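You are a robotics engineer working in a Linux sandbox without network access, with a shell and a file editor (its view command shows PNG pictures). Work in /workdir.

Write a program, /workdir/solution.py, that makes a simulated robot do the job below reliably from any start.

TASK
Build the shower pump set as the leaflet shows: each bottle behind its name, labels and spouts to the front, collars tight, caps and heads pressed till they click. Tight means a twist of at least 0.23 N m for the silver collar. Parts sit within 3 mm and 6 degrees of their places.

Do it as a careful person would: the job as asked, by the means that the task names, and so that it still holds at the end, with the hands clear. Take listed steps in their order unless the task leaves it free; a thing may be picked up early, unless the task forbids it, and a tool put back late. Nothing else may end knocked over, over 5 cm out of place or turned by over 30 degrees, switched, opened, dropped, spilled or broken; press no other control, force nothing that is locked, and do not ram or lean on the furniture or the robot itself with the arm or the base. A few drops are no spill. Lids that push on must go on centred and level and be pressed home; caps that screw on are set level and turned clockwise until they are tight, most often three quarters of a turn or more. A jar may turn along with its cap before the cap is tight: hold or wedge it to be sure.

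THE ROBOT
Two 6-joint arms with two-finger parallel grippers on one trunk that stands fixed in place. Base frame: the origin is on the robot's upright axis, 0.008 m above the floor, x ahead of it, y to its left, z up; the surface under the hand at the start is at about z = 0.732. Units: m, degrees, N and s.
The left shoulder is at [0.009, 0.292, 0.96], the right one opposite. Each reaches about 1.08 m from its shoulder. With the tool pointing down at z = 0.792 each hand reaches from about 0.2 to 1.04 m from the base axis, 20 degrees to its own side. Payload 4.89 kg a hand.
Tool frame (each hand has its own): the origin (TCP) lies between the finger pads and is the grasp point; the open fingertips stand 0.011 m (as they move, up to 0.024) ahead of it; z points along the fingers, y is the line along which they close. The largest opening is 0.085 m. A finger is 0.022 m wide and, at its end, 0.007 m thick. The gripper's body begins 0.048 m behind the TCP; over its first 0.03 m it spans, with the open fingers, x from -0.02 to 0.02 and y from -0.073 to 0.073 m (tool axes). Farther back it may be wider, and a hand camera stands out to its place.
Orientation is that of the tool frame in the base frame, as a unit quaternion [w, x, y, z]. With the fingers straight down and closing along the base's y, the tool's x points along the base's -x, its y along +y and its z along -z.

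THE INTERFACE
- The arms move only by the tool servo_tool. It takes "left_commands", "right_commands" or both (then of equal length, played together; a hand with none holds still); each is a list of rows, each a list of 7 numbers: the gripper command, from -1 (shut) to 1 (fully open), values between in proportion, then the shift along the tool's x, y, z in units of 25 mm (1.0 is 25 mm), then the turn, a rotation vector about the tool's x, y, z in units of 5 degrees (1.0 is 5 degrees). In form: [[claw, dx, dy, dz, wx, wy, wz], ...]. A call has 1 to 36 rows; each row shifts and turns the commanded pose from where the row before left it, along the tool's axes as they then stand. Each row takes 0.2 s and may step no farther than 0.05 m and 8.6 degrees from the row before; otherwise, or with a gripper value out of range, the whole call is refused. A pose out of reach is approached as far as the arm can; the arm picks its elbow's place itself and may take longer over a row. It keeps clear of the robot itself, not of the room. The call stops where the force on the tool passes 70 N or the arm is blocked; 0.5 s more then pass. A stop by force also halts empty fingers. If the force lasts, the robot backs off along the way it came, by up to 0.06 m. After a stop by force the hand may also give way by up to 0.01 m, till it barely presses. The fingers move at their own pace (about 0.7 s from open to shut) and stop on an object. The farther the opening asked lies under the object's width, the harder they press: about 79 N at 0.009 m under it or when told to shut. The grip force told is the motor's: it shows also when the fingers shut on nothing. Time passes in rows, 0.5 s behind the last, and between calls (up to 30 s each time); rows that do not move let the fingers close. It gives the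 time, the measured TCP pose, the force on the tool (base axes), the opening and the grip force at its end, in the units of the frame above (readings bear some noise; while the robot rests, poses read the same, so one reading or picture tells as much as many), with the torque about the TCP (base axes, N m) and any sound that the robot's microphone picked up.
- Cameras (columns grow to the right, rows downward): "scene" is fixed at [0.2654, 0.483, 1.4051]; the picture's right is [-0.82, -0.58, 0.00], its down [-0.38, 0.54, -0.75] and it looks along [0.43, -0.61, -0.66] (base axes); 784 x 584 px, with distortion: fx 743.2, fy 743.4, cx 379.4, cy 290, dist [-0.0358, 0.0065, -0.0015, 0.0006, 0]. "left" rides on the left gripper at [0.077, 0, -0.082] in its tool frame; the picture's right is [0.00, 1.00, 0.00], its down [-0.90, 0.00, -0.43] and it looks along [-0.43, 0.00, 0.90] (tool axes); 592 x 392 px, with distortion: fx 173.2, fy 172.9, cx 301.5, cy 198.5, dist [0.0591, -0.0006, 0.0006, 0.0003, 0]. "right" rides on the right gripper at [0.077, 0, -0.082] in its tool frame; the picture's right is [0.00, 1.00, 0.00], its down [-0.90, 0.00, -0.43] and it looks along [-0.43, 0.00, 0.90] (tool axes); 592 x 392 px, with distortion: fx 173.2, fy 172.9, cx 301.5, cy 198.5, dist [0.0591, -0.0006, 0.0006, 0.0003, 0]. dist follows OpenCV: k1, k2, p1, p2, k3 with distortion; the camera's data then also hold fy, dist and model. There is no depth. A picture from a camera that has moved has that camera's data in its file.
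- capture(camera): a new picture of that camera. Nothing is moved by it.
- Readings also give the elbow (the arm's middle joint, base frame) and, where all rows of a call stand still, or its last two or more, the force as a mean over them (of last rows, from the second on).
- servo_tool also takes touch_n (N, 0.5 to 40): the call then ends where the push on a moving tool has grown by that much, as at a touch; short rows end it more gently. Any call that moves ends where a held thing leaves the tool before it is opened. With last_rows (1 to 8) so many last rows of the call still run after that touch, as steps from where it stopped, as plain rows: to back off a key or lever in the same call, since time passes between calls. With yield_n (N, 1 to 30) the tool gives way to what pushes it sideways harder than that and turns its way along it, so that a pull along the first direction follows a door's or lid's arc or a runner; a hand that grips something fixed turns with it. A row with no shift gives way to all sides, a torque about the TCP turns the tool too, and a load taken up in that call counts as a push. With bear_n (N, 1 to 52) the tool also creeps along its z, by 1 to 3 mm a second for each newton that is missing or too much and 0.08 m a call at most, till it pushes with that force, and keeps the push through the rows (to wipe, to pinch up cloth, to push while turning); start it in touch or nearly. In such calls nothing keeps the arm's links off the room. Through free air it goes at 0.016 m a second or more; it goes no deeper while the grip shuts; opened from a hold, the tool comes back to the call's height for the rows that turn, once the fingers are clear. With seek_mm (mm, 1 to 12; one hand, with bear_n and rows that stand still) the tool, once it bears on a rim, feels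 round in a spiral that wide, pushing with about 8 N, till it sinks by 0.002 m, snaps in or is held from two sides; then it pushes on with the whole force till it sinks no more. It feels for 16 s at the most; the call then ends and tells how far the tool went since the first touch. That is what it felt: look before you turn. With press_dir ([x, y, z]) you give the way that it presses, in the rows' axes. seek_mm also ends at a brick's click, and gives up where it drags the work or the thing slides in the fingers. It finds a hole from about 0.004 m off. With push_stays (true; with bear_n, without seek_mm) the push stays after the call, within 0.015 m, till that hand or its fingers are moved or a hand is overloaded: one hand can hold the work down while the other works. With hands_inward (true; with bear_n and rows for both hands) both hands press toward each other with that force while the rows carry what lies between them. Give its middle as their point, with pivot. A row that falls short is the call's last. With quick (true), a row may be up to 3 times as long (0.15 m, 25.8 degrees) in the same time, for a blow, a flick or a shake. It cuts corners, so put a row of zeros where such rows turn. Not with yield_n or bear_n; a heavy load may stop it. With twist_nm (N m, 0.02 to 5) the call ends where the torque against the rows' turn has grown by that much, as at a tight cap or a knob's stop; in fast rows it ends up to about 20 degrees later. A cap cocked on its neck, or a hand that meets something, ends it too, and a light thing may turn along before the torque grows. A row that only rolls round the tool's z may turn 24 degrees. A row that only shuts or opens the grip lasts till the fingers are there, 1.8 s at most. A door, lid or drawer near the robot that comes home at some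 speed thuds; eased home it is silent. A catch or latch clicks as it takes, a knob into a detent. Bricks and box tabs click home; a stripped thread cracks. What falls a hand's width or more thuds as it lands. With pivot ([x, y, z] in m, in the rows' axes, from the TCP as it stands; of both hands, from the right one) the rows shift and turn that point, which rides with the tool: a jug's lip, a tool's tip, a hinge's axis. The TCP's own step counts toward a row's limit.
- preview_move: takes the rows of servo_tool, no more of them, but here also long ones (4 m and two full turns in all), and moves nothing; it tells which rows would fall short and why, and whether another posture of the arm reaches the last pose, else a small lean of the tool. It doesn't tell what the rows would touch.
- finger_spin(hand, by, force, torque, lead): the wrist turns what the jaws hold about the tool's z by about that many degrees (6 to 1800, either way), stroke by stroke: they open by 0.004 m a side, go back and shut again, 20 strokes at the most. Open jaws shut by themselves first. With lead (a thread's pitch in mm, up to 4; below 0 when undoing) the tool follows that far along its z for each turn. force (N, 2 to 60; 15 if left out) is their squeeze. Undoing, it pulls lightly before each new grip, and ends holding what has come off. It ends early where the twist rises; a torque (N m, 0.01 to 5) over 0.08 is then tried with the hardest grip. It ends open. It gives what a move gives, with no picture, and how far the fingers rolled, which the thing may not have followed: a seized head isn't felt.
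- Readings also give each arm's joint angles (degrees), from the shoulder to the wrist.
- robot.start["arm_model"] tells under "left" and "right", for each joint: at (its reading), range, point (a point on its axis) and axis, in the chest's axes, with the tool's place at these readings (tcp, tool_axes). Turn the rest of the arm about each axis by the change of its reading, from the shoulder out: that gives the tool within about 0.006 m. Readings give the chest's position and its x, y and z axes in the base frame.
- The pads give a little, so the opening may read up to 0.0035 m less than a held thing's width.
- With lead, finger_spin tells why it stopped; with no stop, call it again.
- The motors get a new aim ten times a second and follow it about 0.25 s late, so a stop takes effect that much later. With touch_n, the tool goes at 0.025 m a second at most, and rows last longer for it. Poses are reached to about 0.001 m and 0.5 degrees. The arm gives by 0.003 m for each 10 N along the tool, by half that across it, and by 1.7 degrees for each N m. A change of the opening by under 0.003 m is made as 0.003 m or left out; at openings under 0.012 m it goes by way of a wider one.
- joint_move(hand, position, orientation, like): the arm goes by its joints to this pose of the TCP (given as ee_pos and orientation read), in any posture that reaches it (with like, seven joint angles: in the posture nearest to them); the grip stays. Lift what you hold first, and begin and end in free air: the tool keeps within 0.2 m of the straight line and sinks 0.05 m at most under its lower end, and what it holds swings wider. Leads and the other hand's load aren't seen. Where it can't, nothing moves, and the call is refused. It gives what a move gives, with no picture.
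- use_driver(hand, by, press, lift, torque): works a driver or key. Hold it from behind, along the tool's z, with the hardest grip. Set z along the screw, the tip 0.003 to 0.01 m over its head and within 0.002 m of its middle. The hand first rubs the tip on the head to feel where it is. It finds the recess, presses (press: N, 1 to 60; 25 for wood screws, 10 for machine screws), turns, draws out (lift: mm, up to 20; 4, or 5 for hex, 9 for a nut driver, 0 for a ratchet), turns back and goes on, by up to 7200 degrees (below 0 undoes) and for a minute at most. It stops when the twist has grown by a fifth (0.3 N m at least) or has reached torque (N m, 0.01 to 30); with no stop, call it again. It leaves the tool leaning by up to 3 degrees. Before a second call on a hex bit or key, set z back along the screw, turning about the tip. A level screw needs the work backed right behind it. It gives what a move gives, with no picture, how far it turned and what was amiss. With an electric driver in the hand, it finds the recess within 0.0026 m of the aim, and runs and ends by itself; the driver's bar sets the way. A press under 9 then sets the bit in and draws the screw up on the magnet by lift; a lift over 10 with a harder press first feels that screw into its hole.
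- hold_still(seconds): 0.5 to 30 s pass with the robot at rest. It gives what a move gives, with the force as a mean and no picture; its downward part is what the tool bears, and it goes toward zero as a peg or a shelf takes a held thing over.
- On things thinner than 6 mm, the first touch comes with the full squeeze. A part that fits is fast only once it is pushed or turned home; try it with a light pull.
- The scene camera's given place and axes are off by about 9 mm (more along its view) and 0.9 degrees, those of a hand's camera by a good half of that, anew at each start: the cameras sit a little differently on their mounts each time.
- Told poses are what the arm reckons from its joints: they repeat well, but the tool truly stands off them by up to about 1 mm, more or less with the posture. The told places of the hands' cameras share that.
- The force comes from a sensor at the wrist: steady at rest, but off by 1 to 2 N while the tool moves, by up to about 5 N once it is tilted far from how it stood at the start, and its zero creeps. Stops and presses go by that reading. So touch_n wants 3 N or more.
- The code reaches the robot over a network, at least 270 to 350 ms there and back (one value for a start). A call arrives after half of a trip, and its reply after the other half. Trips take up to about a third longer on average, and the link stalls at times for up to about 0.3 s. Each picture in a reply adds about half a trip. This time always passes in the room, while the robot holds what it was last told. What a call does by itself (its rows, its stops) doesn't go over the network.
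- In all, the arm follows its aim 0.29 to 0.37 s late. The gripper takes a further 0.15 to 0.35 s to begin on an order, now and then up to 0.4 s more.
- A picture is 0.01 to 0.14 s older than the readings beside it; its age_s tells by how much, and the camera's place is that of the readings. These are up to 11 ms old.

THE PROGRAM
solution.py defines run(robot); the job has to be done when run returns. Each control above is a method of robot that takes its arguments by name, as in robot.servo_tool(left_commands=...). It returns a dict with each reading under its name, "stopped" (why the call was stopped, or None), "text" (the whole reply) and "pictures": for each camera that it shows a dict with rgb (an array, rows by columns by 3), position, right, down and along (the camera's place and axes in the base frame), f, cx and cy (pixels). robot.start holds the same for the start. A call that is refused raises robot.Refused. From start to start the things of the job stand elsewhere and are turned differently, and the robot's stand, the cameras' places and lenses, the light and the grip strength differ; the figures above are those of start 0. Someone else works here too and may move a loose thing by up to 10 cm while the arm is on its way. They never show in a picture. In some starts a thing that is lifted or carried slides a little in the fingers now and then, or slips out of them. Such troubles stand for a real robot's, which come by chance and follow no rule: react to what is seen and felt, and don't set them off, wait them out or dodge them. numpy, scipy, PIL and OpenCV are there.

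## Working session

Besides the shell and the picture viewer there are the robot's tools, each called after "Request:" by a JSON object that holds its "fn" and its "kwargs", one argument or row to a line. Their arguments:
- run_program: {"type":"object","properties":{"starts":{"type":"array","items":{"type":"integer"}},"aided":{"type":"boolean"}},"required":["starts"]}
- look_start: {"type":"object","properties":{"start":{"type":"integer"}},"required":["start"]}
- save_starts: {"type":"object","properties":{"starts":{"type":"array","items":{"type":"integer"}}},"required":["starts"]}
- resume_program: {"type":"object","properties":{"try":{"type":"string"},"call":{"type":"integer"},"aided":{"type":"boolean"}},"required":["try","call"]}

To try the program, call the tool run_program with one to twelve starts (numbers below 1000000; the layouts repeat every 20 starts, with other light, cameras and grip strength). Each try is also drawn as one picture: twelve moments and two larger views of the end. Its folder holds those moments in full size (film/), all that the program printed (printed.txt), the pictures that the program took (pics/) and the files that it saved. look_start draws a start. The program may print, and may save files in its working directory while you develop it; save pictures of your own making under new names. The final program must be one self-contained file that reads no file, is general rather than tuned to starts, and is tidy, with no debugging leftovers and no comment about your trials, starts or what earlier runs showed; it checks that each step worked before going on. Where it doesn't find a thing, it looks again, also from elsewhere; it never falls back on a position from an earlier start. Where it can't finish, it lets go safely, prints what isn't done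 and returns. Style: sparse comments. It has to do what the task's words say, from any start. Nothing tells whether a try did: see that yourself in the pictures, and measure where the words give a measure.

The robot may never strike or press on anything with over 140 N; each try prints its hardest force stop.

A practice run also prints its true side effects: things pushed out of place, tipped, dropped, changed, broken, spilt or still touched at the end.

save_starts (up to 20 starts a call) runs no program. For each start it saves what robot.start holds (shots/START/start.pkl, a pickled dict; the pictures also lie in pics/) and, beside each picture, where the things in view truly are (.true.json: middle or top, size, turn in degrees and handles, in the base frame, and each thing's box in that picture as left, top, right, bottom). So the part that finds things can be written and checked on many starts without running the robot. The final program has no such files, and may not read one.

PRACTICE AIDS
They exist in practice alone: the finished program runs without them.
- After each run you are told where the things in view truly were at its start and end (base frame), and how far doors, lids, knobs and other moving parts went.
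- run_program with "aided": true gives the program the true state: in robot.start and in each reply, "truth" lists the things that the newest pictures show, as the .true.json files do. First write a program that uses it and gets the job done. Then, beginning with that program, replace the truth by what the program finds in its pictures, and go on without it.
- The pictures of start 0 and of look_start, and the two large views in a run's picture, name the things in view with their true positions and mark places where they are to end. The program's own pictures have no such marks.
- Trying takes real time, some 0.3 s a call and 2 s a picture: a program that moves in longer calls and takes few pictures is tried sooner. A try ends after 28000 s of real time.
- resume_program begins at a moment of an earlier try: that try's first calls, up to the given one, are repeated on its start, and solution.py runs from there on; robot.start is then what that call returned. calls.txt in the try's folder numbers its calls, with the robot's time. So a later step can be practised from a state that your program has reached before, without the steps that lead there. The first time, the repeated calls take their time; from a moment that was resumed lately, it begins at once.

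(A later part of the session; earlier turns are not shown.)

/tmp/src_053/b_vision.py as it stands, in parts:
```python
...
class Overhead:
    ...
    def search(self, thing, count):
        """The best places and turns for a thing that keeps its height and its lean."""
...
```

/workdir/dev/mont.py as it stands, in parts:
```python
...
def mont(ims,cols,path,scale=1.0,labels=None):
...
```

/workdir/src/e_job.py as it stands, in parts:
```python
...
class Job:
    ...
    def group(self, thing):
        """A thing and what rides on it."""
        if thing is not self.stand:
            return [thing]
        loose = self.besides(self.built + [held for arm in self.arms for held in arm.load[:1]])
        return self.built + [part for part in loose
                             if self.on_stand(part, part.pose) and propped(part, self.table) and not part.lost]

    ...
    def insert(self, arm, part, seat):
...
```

View /workdir/runs/055_start213/film.png

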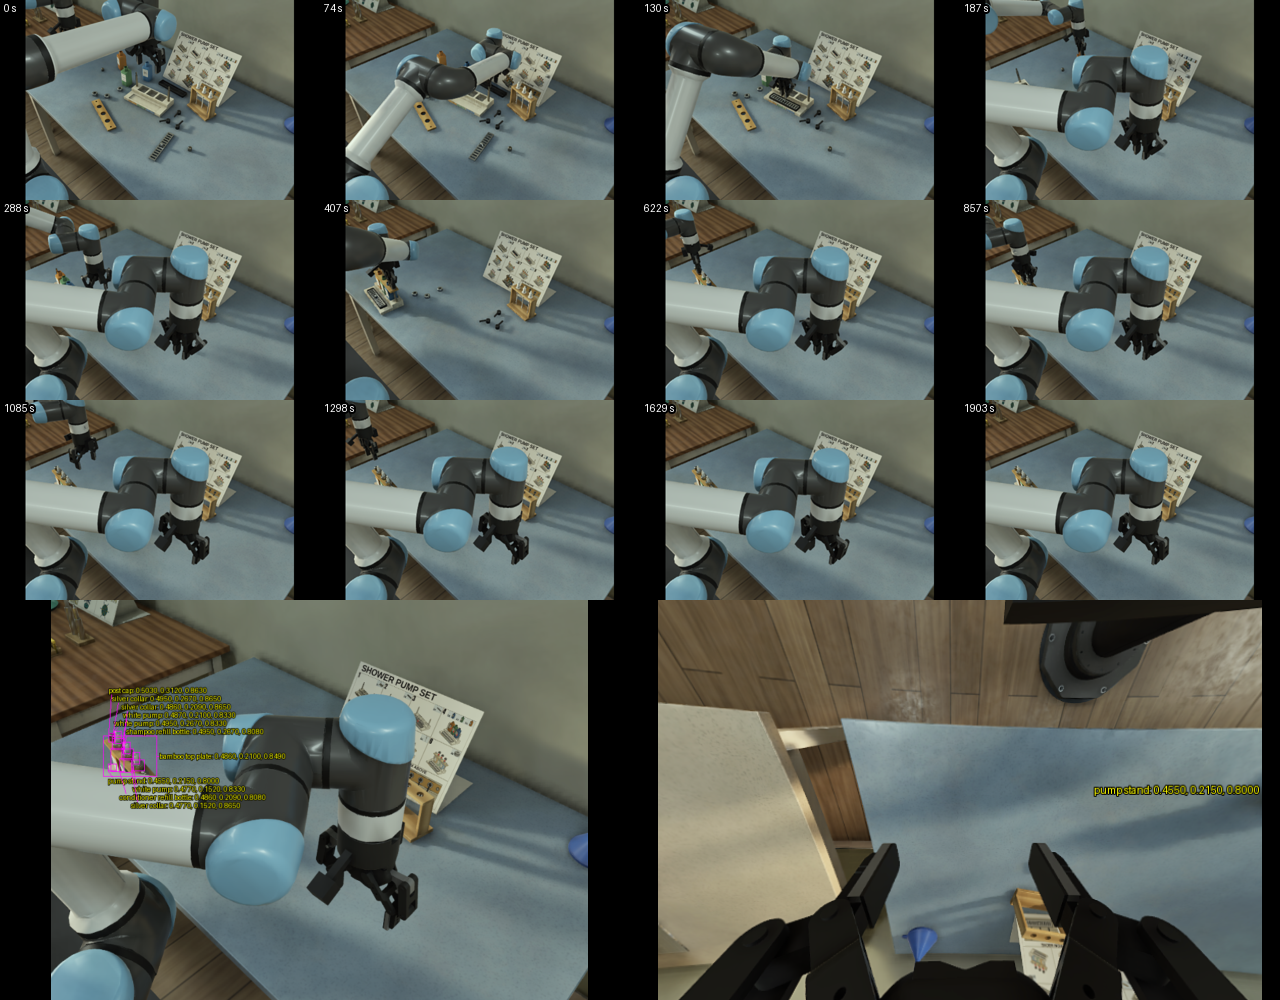

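```bash
cd /workdir && ls runs/055_start213 && ls runs/055_start213/pics | wc -l && cat runs/055_start213/printed.txt | tail -20 && sed -n 1,5p runs/055_start213/calls.txt && wc -l runs/055_start213/calls.txt; ls dev
```

```text
calls.txt
film
film.png
pics
printed.txt
solution.py
432
Trying again: the head does not sit right.
Trying again: the head was not found.
Trying again: the head was not found.
Trying again: the head was not found.
Trying again: the head was not gripped.
Trying again: the head was not gripped.
Trying again: the head was not gripped.
Stopped: the head was not found.
Not fitted: head 1, head 2, head 3
1 3.6 s servo_tool
2 3.9 s capture
3 4.4 s capture
4 7.9 s servo_tool
5 8.2 s capture
661 runs/055_start213/calls.txt
ba.py
bench.py
bshow.py
cal.pkl
cal0.pkl
cands.pkl
cases.py
dbg.py
debug.py
det.pkl
draw.py
dry.py
dry_ledge.py
dry_right.py
ed.py
edges.pkl
ends.py
feat.pkl
fit0.pkl
geo0.pkl
grip0.pkl
h_big.py
h_caps.py
h_drops.py
h_lost.py
h_one.py
h_seek.py
h_slip.py
h_small.py
h_three.py
h_turn.py
head0.pkl
lg.sh
lib0.py
load.py
mk_bench.py
mont.py
mounts.pkl
offs.py
old_sift.py
ortho.py
phys1.py
phys2.py
phys_head.py
sol.py
spin.py
survey1.py
t1.py
t_cal.py
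t_cal2.py
t_cands.py
t_det.py
t_dims.py
t_feat.py
t_fit.py
t_hand.py
t_hand2.py
t_held.py
t_held2.py
t_intr.py
t_locate.py
t_lost.py
t_margin.py
t_mount.py
t_survey.py
t_tray.py
t_yaw.py
touch.py
trail.py
tries.py
```

```bash
cd /workdir && sed -n 1066,1540p solution.py
```

```text
# The job

# Where parts go, in the leaflet's order and in mm from the stand: their heights when set on and when home,
# how far above the first they meet their seat, and the turns that they may have.
Seat = collections.namedtuple('Seat', 'xs y rest home entry yaws', defaults=(range(0, 360, 30),))
SEATS = {
    'tray': Seat((0,), RECESS_Y, 14, 14, 4, (0, 180)),
    'grate': Seat((0,), RECESS_Y, 18, 18, 12.5, (0, 180)),
    'bottle': Seat(SLOT_X, ROW_Y, 14, 14, 22),
    'plate': Seat((0,), ROW_Y, 114, 114, 24, (0, 180)),
    'cap': Seat(POST_X, ROW_Y, 125.5, 124, 9),
    'pump': Seat(SLOT_X, ROW_Y, 137.5, 137.5, 28),
    'collar': Seat(SLOT_X, ROW_Y, 137, 127.8, 29),
    'head': Seat(SLOT_X, ROW_Y, 173, 166.5, 3, (0,)),
}
LARGE_THINGS = dict(stand=1, plate=1, grate=1, tray=1)
OTHER_THINGS = dict(rack=1, bottle=3, head=3, collar=3, cap=2)
LOOKOUTS = ((0.52, -0.03, 0), (0.52, 0.14, 80), (0.76, 0.14, 80),
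            (0.78, -0.02, 0), (0.76, -0.2, -80), (0.52, -0.2, -80))
TABLE_AREA, NEAR_AREA, FAR_AREA = (0.25, 1.1, -0.7, 0.55), (0.2, 0.55, -0.55, 0.55), (0.78, 1.12, -0.65, 0.55)
# For each attempt at a seat, by how many mm the aim is shifted and its corners are swung round.
NUDGES = [(0, 0)] + [(1, 0)] * 3 + [(0, 1.3), (0, -1.3)] + [(1.7, 0)] * 3 + [(0, 0)] + [(2.4, 0)] * 3
FAINT, SEEN, SURE, MISS = 0.27, 0.35, 0.47, 0.06
ASKEW = 3.5
TIGHT_NM = 0.36
SNAPS = ('cap', 'head')


def level(pose, z):
    return Pose([*pose.p[:2], z], turn(pose.yaw))


def area_round(centre, reach):
    return centre[0] - reach, centre[0] + reach, centre[1] - reach, centre[1] + reach


class Job:
    def __init__(self, robot):
        self.robot, self.readings = robot, dict(robot.start, sounds=[])
        self.arms = [Arm(robot, name, self.readings) for name in SIDES]
        self.steps = [(kind, slot) for kind, seat in SEATS.items() for slot in range(len(seat.xs))]
        self.things, self.built, self.homes, self.failed = [], [], {}, []
        self.table = self.scale = self.edge = self.stand = self.first_sight = self.chosen = None
        self.thread, self.has_room = 1000, False

    # Finding things

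    def tour(self, back=0.0):
        """Pictures of the whole table from both hands, which have to be empty."""
        views = []
        for arm in self.arms:
            arm.opening = WIDE
            if self.edge:
                self.park(arm)
        for x, y, yaw in LOOKOUTS:
            ends = [upright([x - back, y + 0.22 * arm.side, 1.02], yaw) for arm in self.arms]
            rows = [arm.rows(arm.leg(arm.pose, end)) for arm, end in zip(self.arms, ends)]
            count = max(map(len, rows))
            left, right = (own + [arm.row()] * (count - len(own)) for arm, own in zip(self.arms, rows))
            for k in range(0, count, 36):
                reply = self.robot.servo_tool(left_commands=left[k:k + 36], right_commands=right[k:k + 36])
                self.readings.update(reply)
                if reply['stopped']:
                    raise Trouble(reply['stopped'])
            views += [arm.look() for arm in self.arms]
        return views

    def survey(self, back):
        views = self.tour(back)
        by_hand = [[view for view in views if view.mount is arm.mount] for arm in self.arms]
        for own in by_hand:
            own[0].mount[:] = 0
            fit_mount(own, spread(3, 3, 3, 0.4, 0.4, 0.4))
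        overhead = Overhead(views, TABLE_AREA)
        self.table = max(np.arange(0.72, 0.78, 0.004), key=lambda z: (abs(overhead.edges(z)) ** 4).sum()) - 0.009
        self.scale = max(np.arange(0.88, 1.13, 0.02), key=lambda scale: sum(
            overhead.search(Thing(kind, Pose(self.table * UP), scale), 1)[0][0] for kind in ('plate', 'tray')))
        leaflet = Thing('leaflet', *straight_edge(views, FAR_AREA, self.table, np.arange(1, 1.21, 0.05)))
        for wanted in (LARGE_THINGS, LARGE_THINGS | OTHER_THINGS):
            self.things = [leaflet]
            for kind, count in wanted.items():
                self.discover(kind, count, overhead)
            self.table, self.stand = calibrate(self.things[1:], views, self.table), self.things[1]
            self.scale, self.built = self.stand.scale, [self.stand]
            overhead.levels.clear()
        for own in by_hand:
            fit_mount(own, spread(1, 1, 1))
        for hole in self.rack_holes():
            pump = Thing('pump', hole, self.scale)
            pump.pose = fit([pump], views, self.things, spread(2, 2))[1]
            self.things.append(pump)
        self.edge = straight_edge(views, NEAR_AREA, self.table, [1.6])[0]
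        for thing in self.things:
            thing.colour = colour_of(thing, views, self.things)
        for view in views:
            note_patches(self.things, view)
        self.first_sight = views, [copy.copy(thing) for thing in self.things]

    def discover(self, kind, count, overhead):
        sought = Thing(kind, Pose(self.table * UP), self.scale)
        for shown, pose in sightings([sought], overhead, self.things, 2 * count + 4):
            thing = Thing(kind, pose, self.scale)
            if shown > SEEN and not any(map(thing.overlaps, self.things)):
                self.things.append(thing)
                if len(self.loose(kind)) == count:
                    return
        raise Trouble(f'a {kind} was not found')

    def rack_holes(self):
        return [self.loose('rack')[0].pose @ Pose(np.array([x, 0, RACK_TOP]) * MM * self.scale) for x in RACK_X]

    def loose(self, kind):
        return [thing for thing in self.things if thing.kind == kind and thing not in self.built]

    def group(self, thing):
        """A thing and what rides on it."""
        if thing is not self.stand:
            return [thing]
        loose = self.besides(self.built + [held for arm in self.arms for held in arm.load[:1]])
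        return self.built + [part for part in loose
                             if self.on_stand(part, part.pose) and propped(part, self.table) and not part.lost]

    def besides(self, group):
        return [thing for thing in self.things if thing not in group]

    def track(self, thing, views):
        """Brings a thing's pose up to date, searching round it if need be; returns whether it was seen."""
        group = self.group(thing)
        shown, pose = fit(group, views, self.things, spread(2, 2, yaw=2 * thing.shows_turn), Pose(thing.pose.p))
        if shown < 0.6:
            margin = 0.16 if thing.kind in LARGE_THINGS or shown < FAINT else 0.02
            overhead = Overhead(views, area_round(thing.middle, np.ptp(thing.corners, axis=0)[:2].max() / 2 + margin))
            nearby = fit(group, views, self.things, spread(8, 8, yaw=5 * thing.shows_turn), Pose(thing.pose.p))
            elsewhere, new = ranked([nearby] + sightings(group, overhead, self.besides(group), 4)[:1])[0]
            if elsewhere > max(shown + (0.07 if thing is self.stand else 0.15), SEEN + 0.07):
                shown, pose = elsewhere, new
                forget_label(thing)
        if shown > FAINT:
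            place(group, pose)
        return shown > FAINT

    def look(self, arm):
        """A picture from the hand; things that are plainly no longer in their places are sought in it."""
        view = arm.look()
        for thing in self.besides(self.built + arm.load):
            near = norm(thing.pose.p - view.camera.p) < 0.38
            if near and thing.kind != 'leaflet' and not thing.lost and not propped(thing, self.table):
                found = match(thing, view, self.things)
                in_sight = len(found.points) > 0.7 * len(thing.edges(view.camera.p)[0])
                if in_sight and found.hits.sum() < 0.12 * found.weight.sum():
                    self.track(thing, [view])
        note_patches(self.things, view)
        return view

    def look_round(self, spot, height):
        """Three pictures of a spot from different sides, chosen so that little of its surroundings is hidden."""
        arm = min(self.arms, key=lambda arm: norm(arm.base - spot) - len(arm.load))
        if not arm.load:
            arm.opening = 0.06
        others = [thing for thing in self.besides(arm.load) if not thing.lost]
        clutter = Clutter(self.besides(arm.load), self.table)
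        ring = circle(height / 4, max(spot[2], self.table + 0.045), *spot[:2])
        points, lookouts = np.vstack([*hand_points(arm.opening), arm.pose.to_local(cloud(arm.load))]), []
        for yaw in range(-160, 161, 40):
            for back in np.arange(0, 0.4, 0.03):
                tool = upright([*(spot + back * unit(arm.base - spot))[:2], self.table + height], yaw)
                tool = tool.raised(clutter.rise(tool.to_world(points)))
                if arm.strain(tool, 0.02) < np.inf:
                    hidden = np.any([thing.hides(ring, tool.to_world(EYE), 0) for thing in others], axis=0)
                    lookouts.append((yaw, ~hidden, tool))
                    break

        def merit(three):
            yaws, shown, _ = zip(*three)
            variety = np.minimum(np.diff(yaws), 80).sum() - np.abs(yaws).mean()
            return np.sqrt(np.sum(shown, axis=0)).mean() + variety / 500

        views = []
        for *_, tool in max(itertools.combinations(lookouts, 3), key=merit, default=lookouts):
            self.travel(arm, tool)
            views.append(self.look(arm))
        return views

    def scenery(self, thing, pose):
        """How much of a find beside the stand the first pictures showed already, where nothing stood then."""
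        if self.on_stand(thing, pose):
            return 0
        return max(fit([Thing(thing.kind, pose, self.scale)], *self.first_sight, spread(1, 1, 1))[0] - 0.15, 0)

    def perches(self, thing):
        """The holes and the seat that a part may have dropped into, straight or askew."""
        taken = [other.pose.p for other in self.besides([thing]) if other.kind == thing.kind]
        seats = [self.stand.pose @ self.seat(kind, slot) for kind, slot in self.steps[:1] if kind == thing.kind]
        turns = [Pose(R=turn(yaw)) for yaw in range(0, 360, 12)]
        ways = turns + [spin @ HUNG_ON_STEM for spin in turns] if thing.kind == 'head' else [Pose()]
        pairs = list(itertools.product(seats, ways))
        if thing.kind == 'pump':
            pairs += itertools.product(self.rack_holes(), ways + [spin @ HUNG_IN_RACK for spin in turns])
        return [seat @ way for seat, way in pairs if all(norm(seat.p - p) > 0.01 for p in taken)]

    def finds(self, thing, views, centre=None, reach=None):
        """Likely poses of a lost thing round a spot, or else all over the table, best first."""
        group, area, perches, ledges = self.group(thing), TABLE_AREA, self.perches(thing), [0]
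        if reach:
            area, perches = area_round(centre, reach), [pose for pose in perches if apart(pose.p, centre) < reach]
            ledges = [0] if thing is self.stand else LEDGES
        levels, found = self.table + np.multiply(ledges, MM * self.scale), []
        for shown, pose in views and landings(group, views, self.besides(group), levels, area, perches):
            misses = sum(norm(pose.p - p) < 0.015 for p in thing.misses)
            found.append((shown - self.scenery(thing, pose) - MISS * misses, pose))
        return ranked(found)

    def locate(self, thing):
        """Seeks a lost thing round where it last was, then all over the table, and checks each find from close by."""
        group, spot, thing.lost = self.group(thing), thing.middle, True
        size, checked = np.ptp(thing.shape.corners, axis=0).max(), []
        best = FAINT - MISS * len(thing.misses), None
        guess = thing.resting(spot, turn(thing.pose.yaw), self.table)
        for reach in (0.25, None):
            place(group, guess)
            views = self.look_round(thing.middle, 0.24) if reach else self.tour()
            if thing is not self.stand:
                self.track(self.stand, views)
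            for shown, pose in self.finds(thing, views, spot, reach):
                place(group, pose)
                if shown > FAINT and best[0] < SURE and all(norm(thing.middle - middle) > 0.02 for middle in checked):
                    checked.append(thing.middle)
                    close = views[:3] * bool(reach) + self.look_round(thing.middle, min(0.1 + size, 0.18))
                    best = ranked([best] + self.finds(thing, close, thing.middle, 0.03 + size))[0]
            if best[0] >= SURE or any(arm.load for arm in self.arms):
                break
        place(group, best[1] or guess)
        if not best[1]:
            raise Trouble(f'the {thing.kind} was not found')
        thing.lost, thing.fallen, thing.grip = False, thing.pose.tilt > 60 and thing.kind in FALLEN_GRIPS, 0
        forget_label(thing)

    def find(self, arm, thing):
        """Brings a thing's pose up to date; returns the hand's last picture."""
        view = self.look(arm)
        if self.track(thing, [view]):
            return view
        self.locate(thing)
        return self.look(arm)

    # Handling things

    def park(self, arm):
        rest = upright(REST * (1, arm.side, 1), 0)
        if norm(arm.pose.p - rest.p) > 0.05:
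            arm.servo(arm.rows(route(arm, rest, Clutter(self.besides(arm.load), self.table), rest.p[2], 1)))

    def travel(self, arm, end):
        for other in self.arms:
            if other is not arm:
                self.park(other)
        cruise, pace = self.table + 0.17, 1
        if arm.load:
            cruise = min(arm.pose.p[2] - arm.load[0].corners[:, 2].min() + self.table + 0.035, end.p[2] + 0.015)
            pace = 0.5 if self.stand in arm.load else 0.7
        if apart(end.p, arm.pose.p) < 0.02:
            cruise = end.p[2]
        arm.servo(arm.rows(route(arm, end, Clutter(self.besides(arm.load), self.table), cruise, pace)))

    def efforts(self, things):
        """A function for what it costs an arm to hold one of these things, by a grasp, at a pose."""
        everything = Clutter(self.things, self.table)
        around = {thing: Clutter(self.besides(self.group(thing)), self.table) for thing in things}
        fingers, body = hand_points(gape(things[0]))
        outline = things[0].pose.to_local(cloud(self.group(things[0])))

        @functools.cache
        def access(thing, pose, grasp):
            tool = pose @ grasp
            cost = (everything if pose is thing.pose else around[thing]).crowding(tool.to_world(body) - 2 * MM * UP)
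            if self.on_stand(thing, pose) and pose.tilt < 30:
                facing = tool.R[:, 1] @ self.stand.pose.R[:, 0]
                cost += 2 * (1 - abs(facing)) + 0.5 * (1 + facing)
            else:
                cost += around[thing].crowding(tool.to_world(fingers))
            return cost, tool, around[thing].rise(np.r_[tool.to_world(np.r_[fingers, body]), pose.to_world(outline)])

        def effort(arm, thing, grasp, pose):
            if arm.strain(pose @ grasp, 0) == np.inf:
                return np.inf
            cost, tool, rise = access(thing, pose, grasp)
            return cost + arm.strain(tool, rise) + around[thing].crowding(arm.bulk(tool) - 10 * MM * UP)

        return effort

    def plan(self, things, goals, grip=0):
        """The best arm, thing, grasp and goal, given the (cost, pose) goals for each thing and grasp."""
        for thing in things:
            thing.grip = grip
        effort, options = self.efforts(things), []
        for thing, arm in itertools.product(things, self.arms):
            for lean, grasp in fallen_grasps(thing) if thing.fallen else grasps(thing):
                first = lean + effort(arm, thing, grasp, thing.pose)
                for cost, goal in goals(thing, grasp) if first < np.inf else ():
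                    options.append((first + cost + norm(goal.p - thing.pose.p), (arm, thing, grasp, goal)))

        def doubt(arm, _, grasp, goal):
            return 3 * sum(arm is other and norm((goal @ grasp).R - (end @ hold).R) < 0.8
                           for other, _, hold, end in self.failed)

        self.chosen = cheapest(options, lambda option: effort(*option) + doubt(*option))
        return self.chosen

    def plan_fetch(self, thing, goals):
        """A plan that moves a thing by the first of its grips that has room."""
        plans = (self.plan([thing], lambda *_: goals, grip) for grip in range(len(grips(thing))))
        return next(filter(None, plans), None)

    def on_stand(self, thing, pose):
        return thing is not self.stand and (abs(self.stand.to_local(pose.p)[:2]) < (0.125, 0.066)).all()

    def hover(self, arm, thing, pose, grasp):
        """The tool's pose where it and the thing are just clear above a place."""
        group, tool = self.group(thing), pose @ grasp
        points = np.r_[tool.to_world(np.vstack(hand_points(gape(thing)))),
                       pose.to_world(thing.pose.to_local(cloud(group)))]
        return tool.raised(min(Clutter(self.besides(group), self.table).rise(points), arm.posture(tool)[0]))

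    def pick(self, arm, thing, grasp):
        """Grips a thing; returns False if it is no longer where the grasp was planned."""
        tool = thing.pose @ grasp
        arm.opening = gape(thing) - 4 * MM * self.on_stand(thing, thing.pose)
        clear = Clutter(self.things, self.table).rise(tool.to_world(np.vstack(hand_points(arm.opening))))
        self.travel(arm, tool.raised(min(max(clear, self.table + 0.17 - tool.p[2]), arm.posture(tool)[0])))
        self.find(arm, thing)
        tool = thing.pose @ grasp
        if apart(tool.p, arm.pose.p) > 0.01 or norm(tool.R - arm.pose.R) > 0.16:
            return False
        arm.go(tool.raised(min(clear, arm.pose.p[2] - tool.p[2])))
        if arm.feel(tool, 5 * MM) and arm.pose.p[2] > tool.p[2] + 4 * MM:
            arm.go(tool.raised(min(clear, arm.posture(tool)[0])))
            thing.lost = True
            thing.misses.append(thing.pose.p)
            raise Trouble(f'the hand met something on its way to the {thing.kind}')
        self.track(thing, [arm.look()])
        if norm((thing.pose @ grasp).p - tool.p) > 0.004:
            return False
        arm.grip(width(thing) - grip_on(thing).squeeze * MM)
        if arm.read('finger_force') < 4:
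            arm.grip(arm.opening - 3 * MM)
        widest = width(thing) * (1.08 if thing.fallen or thing.grip else 1) + 2 * MM
        if arm.read('finger_force') < 4 or not width(thing) - 5 * MM < arm.read('finger_gap') < widest:
            arm.grip(gape(thing))
            thing.lost = True
            thing.misses.append(thing.pose.p)
            raise Trouble(f'the {thing.kind} was not gripped')
        arm.load = self.group(thing)
        if not self.on_stand(thing, thing.pose):
            self.homes[thing] = thing.pose
        twist = wrap(tool_yaw(arm.pose) - tool_yaw(thing.pose @ grasp)) * squared(thing)
        centring = -arm.pose.to_local((thing.pose @ grasp).p)[1] * arm.pose.R[:, 1]
        place(arm.load, Pose(thing.pose.p + centring, turn(twist) @ thing.pose.R))
        if thing.kind == 'pump' and 15 < thing.pose.tilt < 60:
            self.unhook(arm, thing)
        return True

    def unhook(self, arm, pump):
        """Swings a pump that hangs askew in a hole upright, so that it can be drawn out."""
        pivot, axis, tilt = pump.middle, unit(np.cross(pump.pose.R[:, 2], UP)), pump.pose.tilt
        lift = (15 * UP + 7 * np.cross(axis, UP)) * MM
        swings = [Pose(pivot + k * lift, turn(k * tilt, axis)) for k in np.linspace(0, 1, 16)]
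        arm.servo(arm.rows([swing @ arm.pose.shifted(-pivot) for swing in swings]))

    def release(self, arm):
        thing = arm.load[0]
        arm.load = []
        arm.grip(gape(thing) - (4 if thing.kind == 'tray' else 2) * MM)
        self.withdraw(arm)

    def withdraw(self, arm):
        clear = Clutter(self.things, self.table).rise(arm.pose.to_world(np.vstack(hand_points(arm.opening))))
        arm.go(arm.pose.raised(max(min(clear, arm.posture(arm.pose)[0]), 0)), 0.5)

    def held_at(self, arm, view):
        """The tool's pose in the frame of what it holds, as the picture shows it."""
        pads = Pose(arm.pose.to_world((fingertip(arm.read('finger_gap')) - 8 * MM) * UP), turn(tool_yaw(arm.pose)))
        thing = arm.load[0]
        spin, tip = thing.shows_turn and not squared(thing), thing.fallen or np.ptp(thing.shape.corners[:, 0]) < 0.1
        firm = fit(arm.load, [view], self.things, spread(0.7, 0.3, 0.3, 0.3 * tip, 0.7 * tip, spin), pads)
        sunk = fit(arm.load, [view], self.things, spread(0.5, 0.3, 3, 0.3 * tip, 0.6 * tip, spin), pads)
        swung = fit(arm.load, [view], self.things, spread(4, 0.3, 4, 0.3, 6, 4 * spin), pads)
        best = sunk if sunk[1].p[2] < thing.pose.p[2] - 1.7 * MM and sunk[0] > firm[0] else firm
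        if thing.kind == 'bottle':
            spun = fit(arm.load, [view], self.things, spread(0.5, 0.3, 0.3, 0.2, 0.4, 8), pads)
            best = spun if spun[0] > best[0] + 0.025 else best
        place(arm.load, swung[1] if swung[0] > max(best[0] + 0.15, 0.45) else best[1])
        return thing.pose.inverse() @ arm.pose

    def set_down(self, arm, goal):
        thing = arm.load[0]
        self.travel(arm, self.hover(arm, thing, goal, thing.pose.inverse() @ arm.pose))
        tool = goal @ self.held_at(arm, self.look(arm))
        if thing.kind != 'pump' and any(map(Thing(thing.kind, goal, self.scale).overlaps, self.besides(arm.load))):
            raise Trouble(f'the place for the {thing.kind} is taken')
        arm.go(tool.raised(arm.pose.p[2] - tool.p[2] - 5 * MM))
        if arm.feel(tool.raised(8 * MM), 5 * MM):
            raise Trouble(f'the {thing.kind} met something on its way down')
        arm.feel(tool.raised(-4 * MM), 2 * MM)
        place(arm.load, goal)
        self.release(arm)

    def portable(self, thing):
        if thing is self.stand:
            return len(self.loose('bottle')) == 3
        return thing.kind in GRIPS and thing.kind != 'pump' and thing not in self.built and not thing.fallen

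    def relocate(self, thing):
        """Brings a thing to a roomy spot that both arms reach."""
        for _ in range(4):
            spots = free_spots(thing, self.besides(self.group(thing)), self.edge, self.arms)
            if not spots or spots[0][1] is thing.pose:
                return
            choice = self.plan_fetch(thing, [spot for spot in spots if spot[1] is not thing.pose])
            if not choice and thing.kind in ('cap', 'collar', 'head'):
                thing.fallen = True
                return
            if not choice:
                thing.lost = True
                raise Trouble(f'the {thing.kind} cannot be reached')
            arm, _, grasp, goal = choice
            if self.pick(arm, thing, grasp):
                self.set_down(arm, goal)
                self.find(arm, thing)
                return

    def right(self, thing, seats):
        """Gives a fallen part a quarter turn towards standing, or else lays it where the hand has room for that."""
        thing.grip = 0
        spots = free_spots(thing, self.besides([thing]), self.edge, self.arms)[:20]
        effort, fingers = self.efforts([thing]), hand_points(width(thing))[0]

        def places(R):
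            for (cost, spot), yaw in itertools.product(spots, range(0, 360, 45)):
                yield cost, thing.resting(spot.p, turn(yaw) @ R, self.table)

        def turned(_, grasp):
            R = rolled(thing, grasp)
            if R is None or thing.kind == 'pump':
                return seats * (thing.kind == 'pump')
            dip = max(2 * MM - (thing.resting(UP, R, 0) @ grasp).to_world(fingers)[:, 2].min(), 0)
            return [(cost, pose.raised(dip)) for cost, pose in places(R)]

        choice = self.plan([thing], turned)
        if not choice:
            holds = [(arm, grasp) for arm in self.arms for _, grasp in fallen_grasps(thing)
                     if any(effort(arm, thing, grasp, pose) < np.inf for _, pose in turned(thing, grasp))]
            handy = [(cost + min([effort(arm, thing, grasp, pose) for arm, grasp in holds], default=np.inf), pose)
                     for cost, pose in places(thing.pose.R)]
            choice = self.plan_fetch(thing, handy)
        if not choice:
            self.make_room(thing)
        elif self.pick(*choice[:3]):
            self.set_down(choice[0], choice[3])
            self.locate(thing)

    def make_room(self, thing):
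        def distance(other):
            return norm((cloud([other]) - thing.middle)[:, :2], axis=1).min()

        nearest = min(filter(self.portable, self.besides([thing])), key=distance, default=None)
        if not nearest or distance(nearest) > 0.12:
            thing.lost = True
            raise Trouble(f'the {thing.kind} cannot be reached')
        self.relocate(nearest)

    # Fitting parts

    def seat(self, kind, slot, yaw=0):
        seat = SEATS[kind]
        return Pose(np.array([seat.xs[slot], seat.y, seat.rest]) * MM * self.scale, turn(yaw))
```

```bash
cd /workdir && sed -n 1540,1636p solution.py; sed -n 1712,1845p solution.py
```

```text
        return Pose(np.array([seat.xs[slot], seat.y, seat.rest]) * MM * self.scale, turn(yaw))

    def sight(self, view, kind, seat):
        """Where a part has to go, going by the stand and by the part that it sits on."""
        place(self.built, level(self.stand.pose, self.table))
        shown, pose = fit(self.built, [view], self.things, spread(2, 2, 1, 0.2, 0.2, 1), self.stand.pose @ seat)
        if shown < FAINT:
            raise Trouble('the stand is not where it was')
        place(self.built, pose)
        goal = pose @ seat
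        kinds = dict(pump=['bottle'], collar=['pump'], head=['pump', 'collar']).get(kind, [])
        below = [part for part in self.built if part.kind in kinds and apart(part.pose.p, goal.p) < 0.01]
        if below:
            support = fit(below, [view], self.things, spread(0.7, 0.7, 0, 0.2, 0.2, 0.3), goal)[1]
            goal.p = support.to_world(support.to_local(goal.p) * UP)
        return goal

    def insert(self, arm, part, seat):
        entry, radius = SEATS[part.kind].entry * MM * self.scale, norm(part.shape.corners[:, :2], axis=1).max()
        for _ in range(3):
            self.travel(arm, self.hover(arm, part, self.stand.pose @ seat, part.pose.inverse() @ arm.pose))
            view = self.find(arm, self.stand)
            grasp = self.held_at(arm, view)
            if apart((self.stand.pose @ seat @ grasp).p, arm.pose.p) < 0.012:
                break
        tool = self.sight(view, part.kind, seat) @ grasp
        ready, touches = entry + 11 * MM, []
        arm.go(tool.raised(max(arm.pose.p[2] - tool.p[2] - 8 * MM, ready)))
        if arm.pose.p[2] > tool.p[2] + ready + 4 * MM and arm.feel(tool.raised(ready), 5 * MM):
            raise Trouble(f'the {part.kind} met something above its seat')
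        for attempt, (shift, swing) in enumerate(NUDGES):
            slack = dict(head=8 * MM, tray=(1.4 + 0.25 * attempt) * MM).get(part.kind, min(entry / 2, 8 * MM))
            view = self.look(arm)
            grasp = self.held_at(arm, view)
            nudge = Pose(turn(137 * attempt)[0] * shift * MM, turn(np.degrees(swing * MM / radius)))
            goal = self.sight(view, part.kind, seat) @ nudge
            tool = goal.raised(self.table + seat.p[2] - goal.p[2]) @ grasp
            if arm.span(arm.pose, Pose([*tool.p[:2], arm.pose.p[2]], tool.R)) > 0.1:
                arm.go(tool.raised(ready))
            arm.align(tool, grasp.inverse().p)
            arm.feel(arm.pose.raised(tool.p[2] - arm.pose.p[2] - 4 * MM))
            if 2 * MM < arm.pose.p[2] - tool.p[2] < entry - 3 * MM:
                arm.feel(arm.pose.raised(tool.p[2] - arm.pose.p[2] - 6 * MM), force=12)
            touches.append(arm.pose.p[2])
            above, sank = touches[-1] - tool.p[2], max(touches) - touches[-1] > 0.8 * entry
            if above < slack or sank and above < 8 * MM:
                if part.kind in SNAPS:
                    self.push(arm, part)
                # A head that neither clicks nor sinks stands on the rim of its stem.
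                if part.kind != 'head' or self.clicked or arm.pose.p[2] < tool.p[2] - 5 * MM:
                    return
            arm.go(tool.raised(ready))
        raise Trouble(f'the {part.kind} does not go into its seat')

    def tighten(self, arm, collar):
        """Screws a collar down in strokes, slowly near the end, until the wrist feels the twist."""
        arm.load, turned, sunk, snug, twist = [], 0, 0.0, False, 0.0
        tips = collar.to_world(GRIPS['collar'].z * MM * UP)
        square = upright(tips, tool_yaw(arm.pose)).raised(fingertip(width(collar)))
        if norm((square.p - arm.pose.p) * (1, 1, 0.5)) > 1.5 * MM or arm.pose.tilt < 178:
            arm.grip(gape(collar))
            arm.go(square)
        idle, top = arm.read('ft_torque')[2], arm.pose.p[2]
        arm.grip(width(collar) - 10 * MM)
        while twist < TIGHT_NM and turned < 2200:
            room, before = arm.posture(arm.pose)[2] + 160, arm.pose.p[2]
            if room < 20 - 18 * snug:
                arm.servo([arm.row(-4 * MM * UP)])
                arm.grip(gape(collar) - 3 * MM)
                arm.servo([arm.row((before - top + sunk) * UP)] + [arm.row(degrees=(room - 320) / 16 * UP)] * 16)
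                arm.grip(width(collar) - 10 * MM)
                continue
            if snug:
                arm.servo([arm.row(degrees=0.7 * UP)] * 2, bear_n=10)
            else:
                free = self.thread - 150 - turned
                step, span = (10, min(room - 10, free)) if free > 10 else (3, min(room - 10, 108))
                snug = arm.servo([arm.row(degrees=step * UP)] * int(span / step), bear_n=10, twist_nm=0.2)
            turned += room - 160 - arm.posture(arm.pose)[2] + snug * 20
            sunk += before - arm.pose.p[2]
            twist = arm.read('ft_torque')[2] - idle
            snug = snug or twist > 0.15
        arm.servo([arm.row(-4 * MM * UP)])
        tight = twist >= TIGHT_NM and sunk > (SEATS['collar'].rest - SEATS['collar'].home - 3.5) * MM * self.scale
        if not tight:
            undo = -min(turned + 90, 1500)
            self.readings.update(self.robot.finger_spin(hand=arm.name, by=undo, force=40, lead=-3, torque=1))
        arm.grip(gape(collar) - 3 * MM)
        self.withdraw(arm)
        if not tight:
            raise Trouble('the collar did not screw down')
        self.thread = turned

    @property
    def clicked(self):
        return 'snap' in str(self.readings['sounds'])

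        return [bottles[sum(other > ranks[slot] for other in ranks)]]

    def prepare(self, kind, slot):
        """Moves and rights things until an arm can bring a part to this seat; returns that plan."""
        if self.portable(self.stand) and (kind == 'bottle' and not self.has_room or propped(self.stand, self.table)):
            self.relocate(self.stand)
            self.has_room = True
        for attempt in range(6):
            parts = self.parts_for(kind, slot)
            ready = [part for part in parts if not part.fallen] or parts * (kind == 'pump')
            yaws = [self.read_label(ready[0])] if ready and kind == 'bottle' else SEATS[kind].yaws
            seats = [(0, self.stand.pose @ self.seat(kind, slot, yaw)) for yaw in yaws]
            choice = ready and self.plan(ready, lambda part, grasp: seats if suits_fitting(part, grasp) else ())
            if choice:
                return choice
            movable = list(filter(self.portable, (self.stand, parts[0])))
            if parts[0].fallen:
                self.right(parts[0], seats)
            elif movable:
                self.relocate(movable[attempt % len(movable)])
        parts[0].lost = True
        raise Trouble(f'no arm can bring the {kind} to its place')

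    def fasten(self, arm, part, seat, home):
        if part.kind != 'collar' or norm((part.pose.p - self.stand.pose.to_world(seat.p)) * (1, 1, 0.5)) > 4 * MM:
            self.insert(arm, part, seat)
        if part.kind == 'collar':
            self.tighten(arm, part)
            part.pose = self.sight(self.look(arm), part.kind, home)
            return
        self.release(arm)
        part.fallen = False
        self.inspect(arm, part, home if self.clicked else seat)
        if part.kind == 'bottle' and self.read_label(part) != round(seat.yaw) % 360:
            raise Trouble('the label is not at the front')
        if part.kind in SNAPS and not self.clicked:
            self.inspect(self.press(arm, part), part, home)

    def install(self, kind, slot):
        arm, part, grasp, goal = self.prepare(kind, slot)
        seat = self.stand.pose.inverse() @ goal
        home = seat.raised((SEATS[kind].home - SEATS[kind].rest) * MM * self.scale)
        if not self.pick(arm, part, grasp):
            raise Mishap(f'the {kind} has moved')
        self.readings['sounds'].clear()
        try:
            self.fasten(arm, part, seat, home)
        except Trouble:
            if kind not in SNAPS or not self.clicked:
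                raise
            # What has clicked is fast, and lifting it for another attempt would lift the stand.
            arm = min(self.arms, key=lambda arm: norm(arm.pose.p - part.pose.p))
            arm.load, part.lost, part.fallen, part.pose = [part], False, False, self.stand.pose @ home
            with contextlib.suppress(Trouble):
                self.release(arm)
                self.inspect(arm, part, home)
        self.built.append(part)

    def put_back(self, arm):
        """Sets what the hand holds where it came from, or on a free spot if that has failed before."""
        for thing in arm.load[:1]:
            goal = self.homes.pop(thing, None) if self.portable(thing) else self.homes.get(thing)
            if not goal:
                effort, grasp = self.efforts([thing]), thing.pose.inverse() @ arm.pose
                spots = free_spots(thing, self.besides(arm.load), self.edge, self.arms)
                if thing.fallen:
                    spots = [(cost, thing.resting(spot.p, thing.pose.R, self.table)) for cost, spot in spots]
                goal = cheapest(spots, lambda spot: effort(arm, thing, grasp, spot))
            if not goal:
                raise Trouble(f'there is no place for the {thing.kind}')
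            self.set_down(arm, goal)

    def let_go(self, arm):
        if arm.load:
            arm.feel(arm.pose.raised(self.table - arm.pose.p[2]))
            self.release(arm)

    def take_stock(self):
        """Parts that were thrown out of the stand as it fell have to be found and fitted anew."""
        views = self.look_round(self.stand.middle, 0.18)
        for part in self.built[::-1]:
            if part.kind not in ('tray', 'grate') or fit([part], views, self.things, spread(0.7, 0.7, 0.3))[0] >= SURE:
                break
            part.lost = True
            self.built.remove(part)
            self.steps.insert(0, (part.kind, 0))

    def recover(self):
        """Empties the hands and finds what is lost."""
        for arm in self.arms:
            self.put_back(arm)
        if self.built and self.stand.lost:
            self.locate(self.stand)
            self.take_stock()
        for thing in [thing for thing in self.things if thing.lost]:
            self.locate(thing)

    def persist(self, action):
        """Puts things in order and tries again until the action works or the same trouble has come too often."""
        troubles, self.failed = [], []
        while True:
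            try:
                self.recover()
                return action(len(troubles))
            except (Trouble, self.robot.Refused) as trouble:
                troubles.append(str(trouble))
                by_chance = isinstance(trouble, Mishap)
                if troubles.count(str(trouble)) == (20 if by_chance else 4):
                    raise
                if self.chosen and not by_chance:
                    self.failed.append(self.chosen)
                print(f'Trying again: {trouble}.')

    def work(self):
        if not self.built:
            self.persist(lambda attempt: self.survey(0.03 * (attempt % 4)))
        while self.steps:
            self.persist(lambda _: self.install(*self.steps[0]))
            self.steps.pop(0)
        for head in self.built[-3:]:
            self.persist(lambda _: self.straighten(head))


def run(robot):
    job = Job(robot)
    try:
        job.work()
    except Exception as trouble:
        print(f'Stopped: {trouble}.')
    if job.steps:
        print('Not fitted:', ', '.join(f'{kind} {slot + 1}' for kind, slot in job.steps))
    for step, arm in itertools.product((job.put_back, job.let_go, job.park), job.arms):
        with contextlib.suppress(Trouble, robot.Refused):
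            step(arm)
```

```bash
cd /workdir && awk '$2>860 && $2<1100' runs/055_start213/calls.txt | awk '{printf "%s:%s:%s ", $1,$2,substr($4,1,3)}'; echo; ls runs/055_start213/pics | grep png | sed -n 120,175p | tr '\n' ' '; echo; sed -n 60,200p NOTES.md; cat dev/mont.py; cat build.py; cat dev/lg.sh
```

```text
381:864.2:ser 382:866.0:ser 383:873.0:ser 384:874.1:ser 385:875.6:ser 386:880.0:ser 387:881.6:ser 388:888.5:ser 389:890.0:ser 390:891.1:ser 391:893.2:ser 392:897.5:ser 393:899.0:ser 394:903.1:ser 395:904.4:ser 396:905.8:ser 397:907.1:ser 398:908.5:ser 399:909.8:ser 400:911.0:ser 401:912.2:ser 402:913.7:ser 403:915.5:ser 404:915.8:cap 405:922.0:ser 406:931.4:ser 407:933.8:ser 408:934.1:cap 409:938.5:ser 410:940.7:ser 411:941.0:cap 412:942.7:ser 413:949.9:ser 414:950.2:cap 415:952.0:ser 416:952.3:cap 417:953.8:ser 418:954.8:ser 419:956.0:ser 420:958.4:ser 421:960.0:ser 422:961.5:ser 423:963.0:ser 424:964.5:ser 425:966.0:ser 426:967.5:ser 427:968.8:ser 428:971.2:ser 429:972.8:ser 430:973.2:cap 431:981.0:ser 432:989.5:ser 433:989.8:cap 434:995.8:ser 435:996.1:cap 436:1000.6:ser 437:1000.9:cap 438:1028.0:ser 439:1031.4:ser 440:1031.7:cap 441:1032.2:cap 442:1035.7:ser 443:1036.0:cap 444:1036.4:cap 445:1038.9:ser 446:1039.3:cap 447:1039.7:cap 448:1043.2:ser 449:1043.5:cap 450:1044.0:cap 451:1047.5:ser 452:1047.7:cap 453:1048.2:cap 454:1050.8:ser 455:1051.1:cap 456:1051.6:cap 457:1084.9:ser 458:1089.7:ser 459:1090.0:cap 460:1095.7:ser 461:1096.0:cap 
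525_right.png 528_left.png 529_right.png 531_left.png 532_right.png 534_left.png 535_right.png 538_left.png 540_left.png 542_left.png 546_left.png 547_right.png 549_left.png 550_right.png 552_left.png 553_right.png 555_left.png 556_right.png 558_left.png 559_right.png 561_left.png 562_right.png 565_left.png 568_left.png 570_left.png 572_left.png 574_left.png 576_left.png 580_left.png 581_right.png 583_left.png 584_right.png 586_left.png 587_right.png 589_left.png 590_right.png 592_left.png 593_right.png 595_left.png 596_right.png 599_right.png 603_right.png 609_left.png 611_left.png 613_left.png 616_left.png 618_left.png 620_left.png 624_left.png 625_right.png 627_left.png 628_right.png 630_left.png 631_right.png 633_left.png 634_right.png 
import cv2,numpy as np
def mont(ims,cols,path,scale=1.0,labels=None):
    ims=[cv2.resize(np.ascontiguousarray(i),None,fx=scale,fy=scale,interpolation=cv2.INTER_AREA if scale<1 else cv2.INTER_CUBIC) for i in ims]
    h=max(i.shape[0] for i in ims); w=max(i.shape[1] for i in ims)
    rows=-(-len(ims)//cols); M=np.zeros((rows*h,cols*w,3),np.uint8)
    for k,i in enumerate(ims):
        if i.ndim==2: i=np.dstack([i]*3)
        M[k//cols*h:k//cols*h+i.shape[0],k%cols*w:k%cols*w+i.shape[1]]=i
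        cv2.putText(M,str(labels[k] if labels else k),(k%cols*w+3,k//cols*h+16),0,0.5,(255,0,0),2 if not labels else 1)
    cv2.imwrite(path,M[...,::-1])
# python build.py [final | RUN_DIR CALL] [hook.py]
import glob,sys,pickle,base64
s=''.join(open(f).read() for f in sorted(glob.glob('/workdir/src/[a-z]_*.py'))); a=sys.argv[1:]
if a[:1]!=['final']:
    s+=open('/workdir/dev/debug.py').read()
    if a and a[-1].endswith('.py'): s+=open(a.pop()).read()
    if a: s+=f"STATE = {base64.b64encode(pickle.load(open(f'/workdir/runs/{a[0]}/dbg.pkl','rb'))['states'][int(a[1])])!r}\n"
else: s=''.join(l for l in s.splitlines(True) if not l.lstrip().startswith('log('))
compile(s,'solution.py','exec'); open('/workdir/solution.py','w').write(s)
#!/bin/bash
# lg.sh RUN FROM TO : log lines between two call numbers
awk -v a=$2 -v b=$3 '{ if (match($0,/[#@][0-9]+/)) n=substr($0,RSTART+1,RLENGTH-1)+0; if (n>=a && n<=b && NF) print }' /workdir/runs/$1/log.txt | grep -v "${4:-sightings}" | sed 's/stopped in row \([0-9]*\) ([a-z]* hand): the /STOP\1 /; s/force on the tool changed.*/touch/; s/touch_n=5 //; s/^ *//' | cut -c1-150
```

```bash
cd /workdir && ls runs/055_start213/pics | grep png | sed -n 70,100p | tr '\n' ' '; python - <<'E'
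import sys,glob,cv2,re
sys.path.insert(0,'dev')
from mont import mont
fs=sorted(glob.glob('runs/055_start213/pics/*.png'))
sel=[f for f in fs if 407<=int(re.search(r'/(\d+)_[a-z]+\.png',f).group(1))<=436]
print(sel)
mont([cv2.imread(f)[...,::-1] for f in sel[:6]],3,'pics/m213.png',0.9,[f.split('/')[-1] for f in sel[:6]])
E
```

```text
275_right.png 282_right.png 284_right.png 288_right.png 292_right.png 295_right.png 303_right.png 307_left.png 311_left.png 314_left.png 317_left.png 359_left.png 361_left.png 364_left.png 367_left.png 371_left.png 405_left.png 408_left.png 411_left.png 414_left.png 417_left.png 453_left.png 457_right.png 460_right.png 463_right.png 466_right.png 480_right.png 483_left.png 485_left.png 487_left.png 491_left.png ['runs/055_start213/pics/408_left.png', 'runs/055_start213/pics/411_left.png', 'runs/055_start213/pics/414_left.png', 'runs/055_start213/pics/417_left.png']
```

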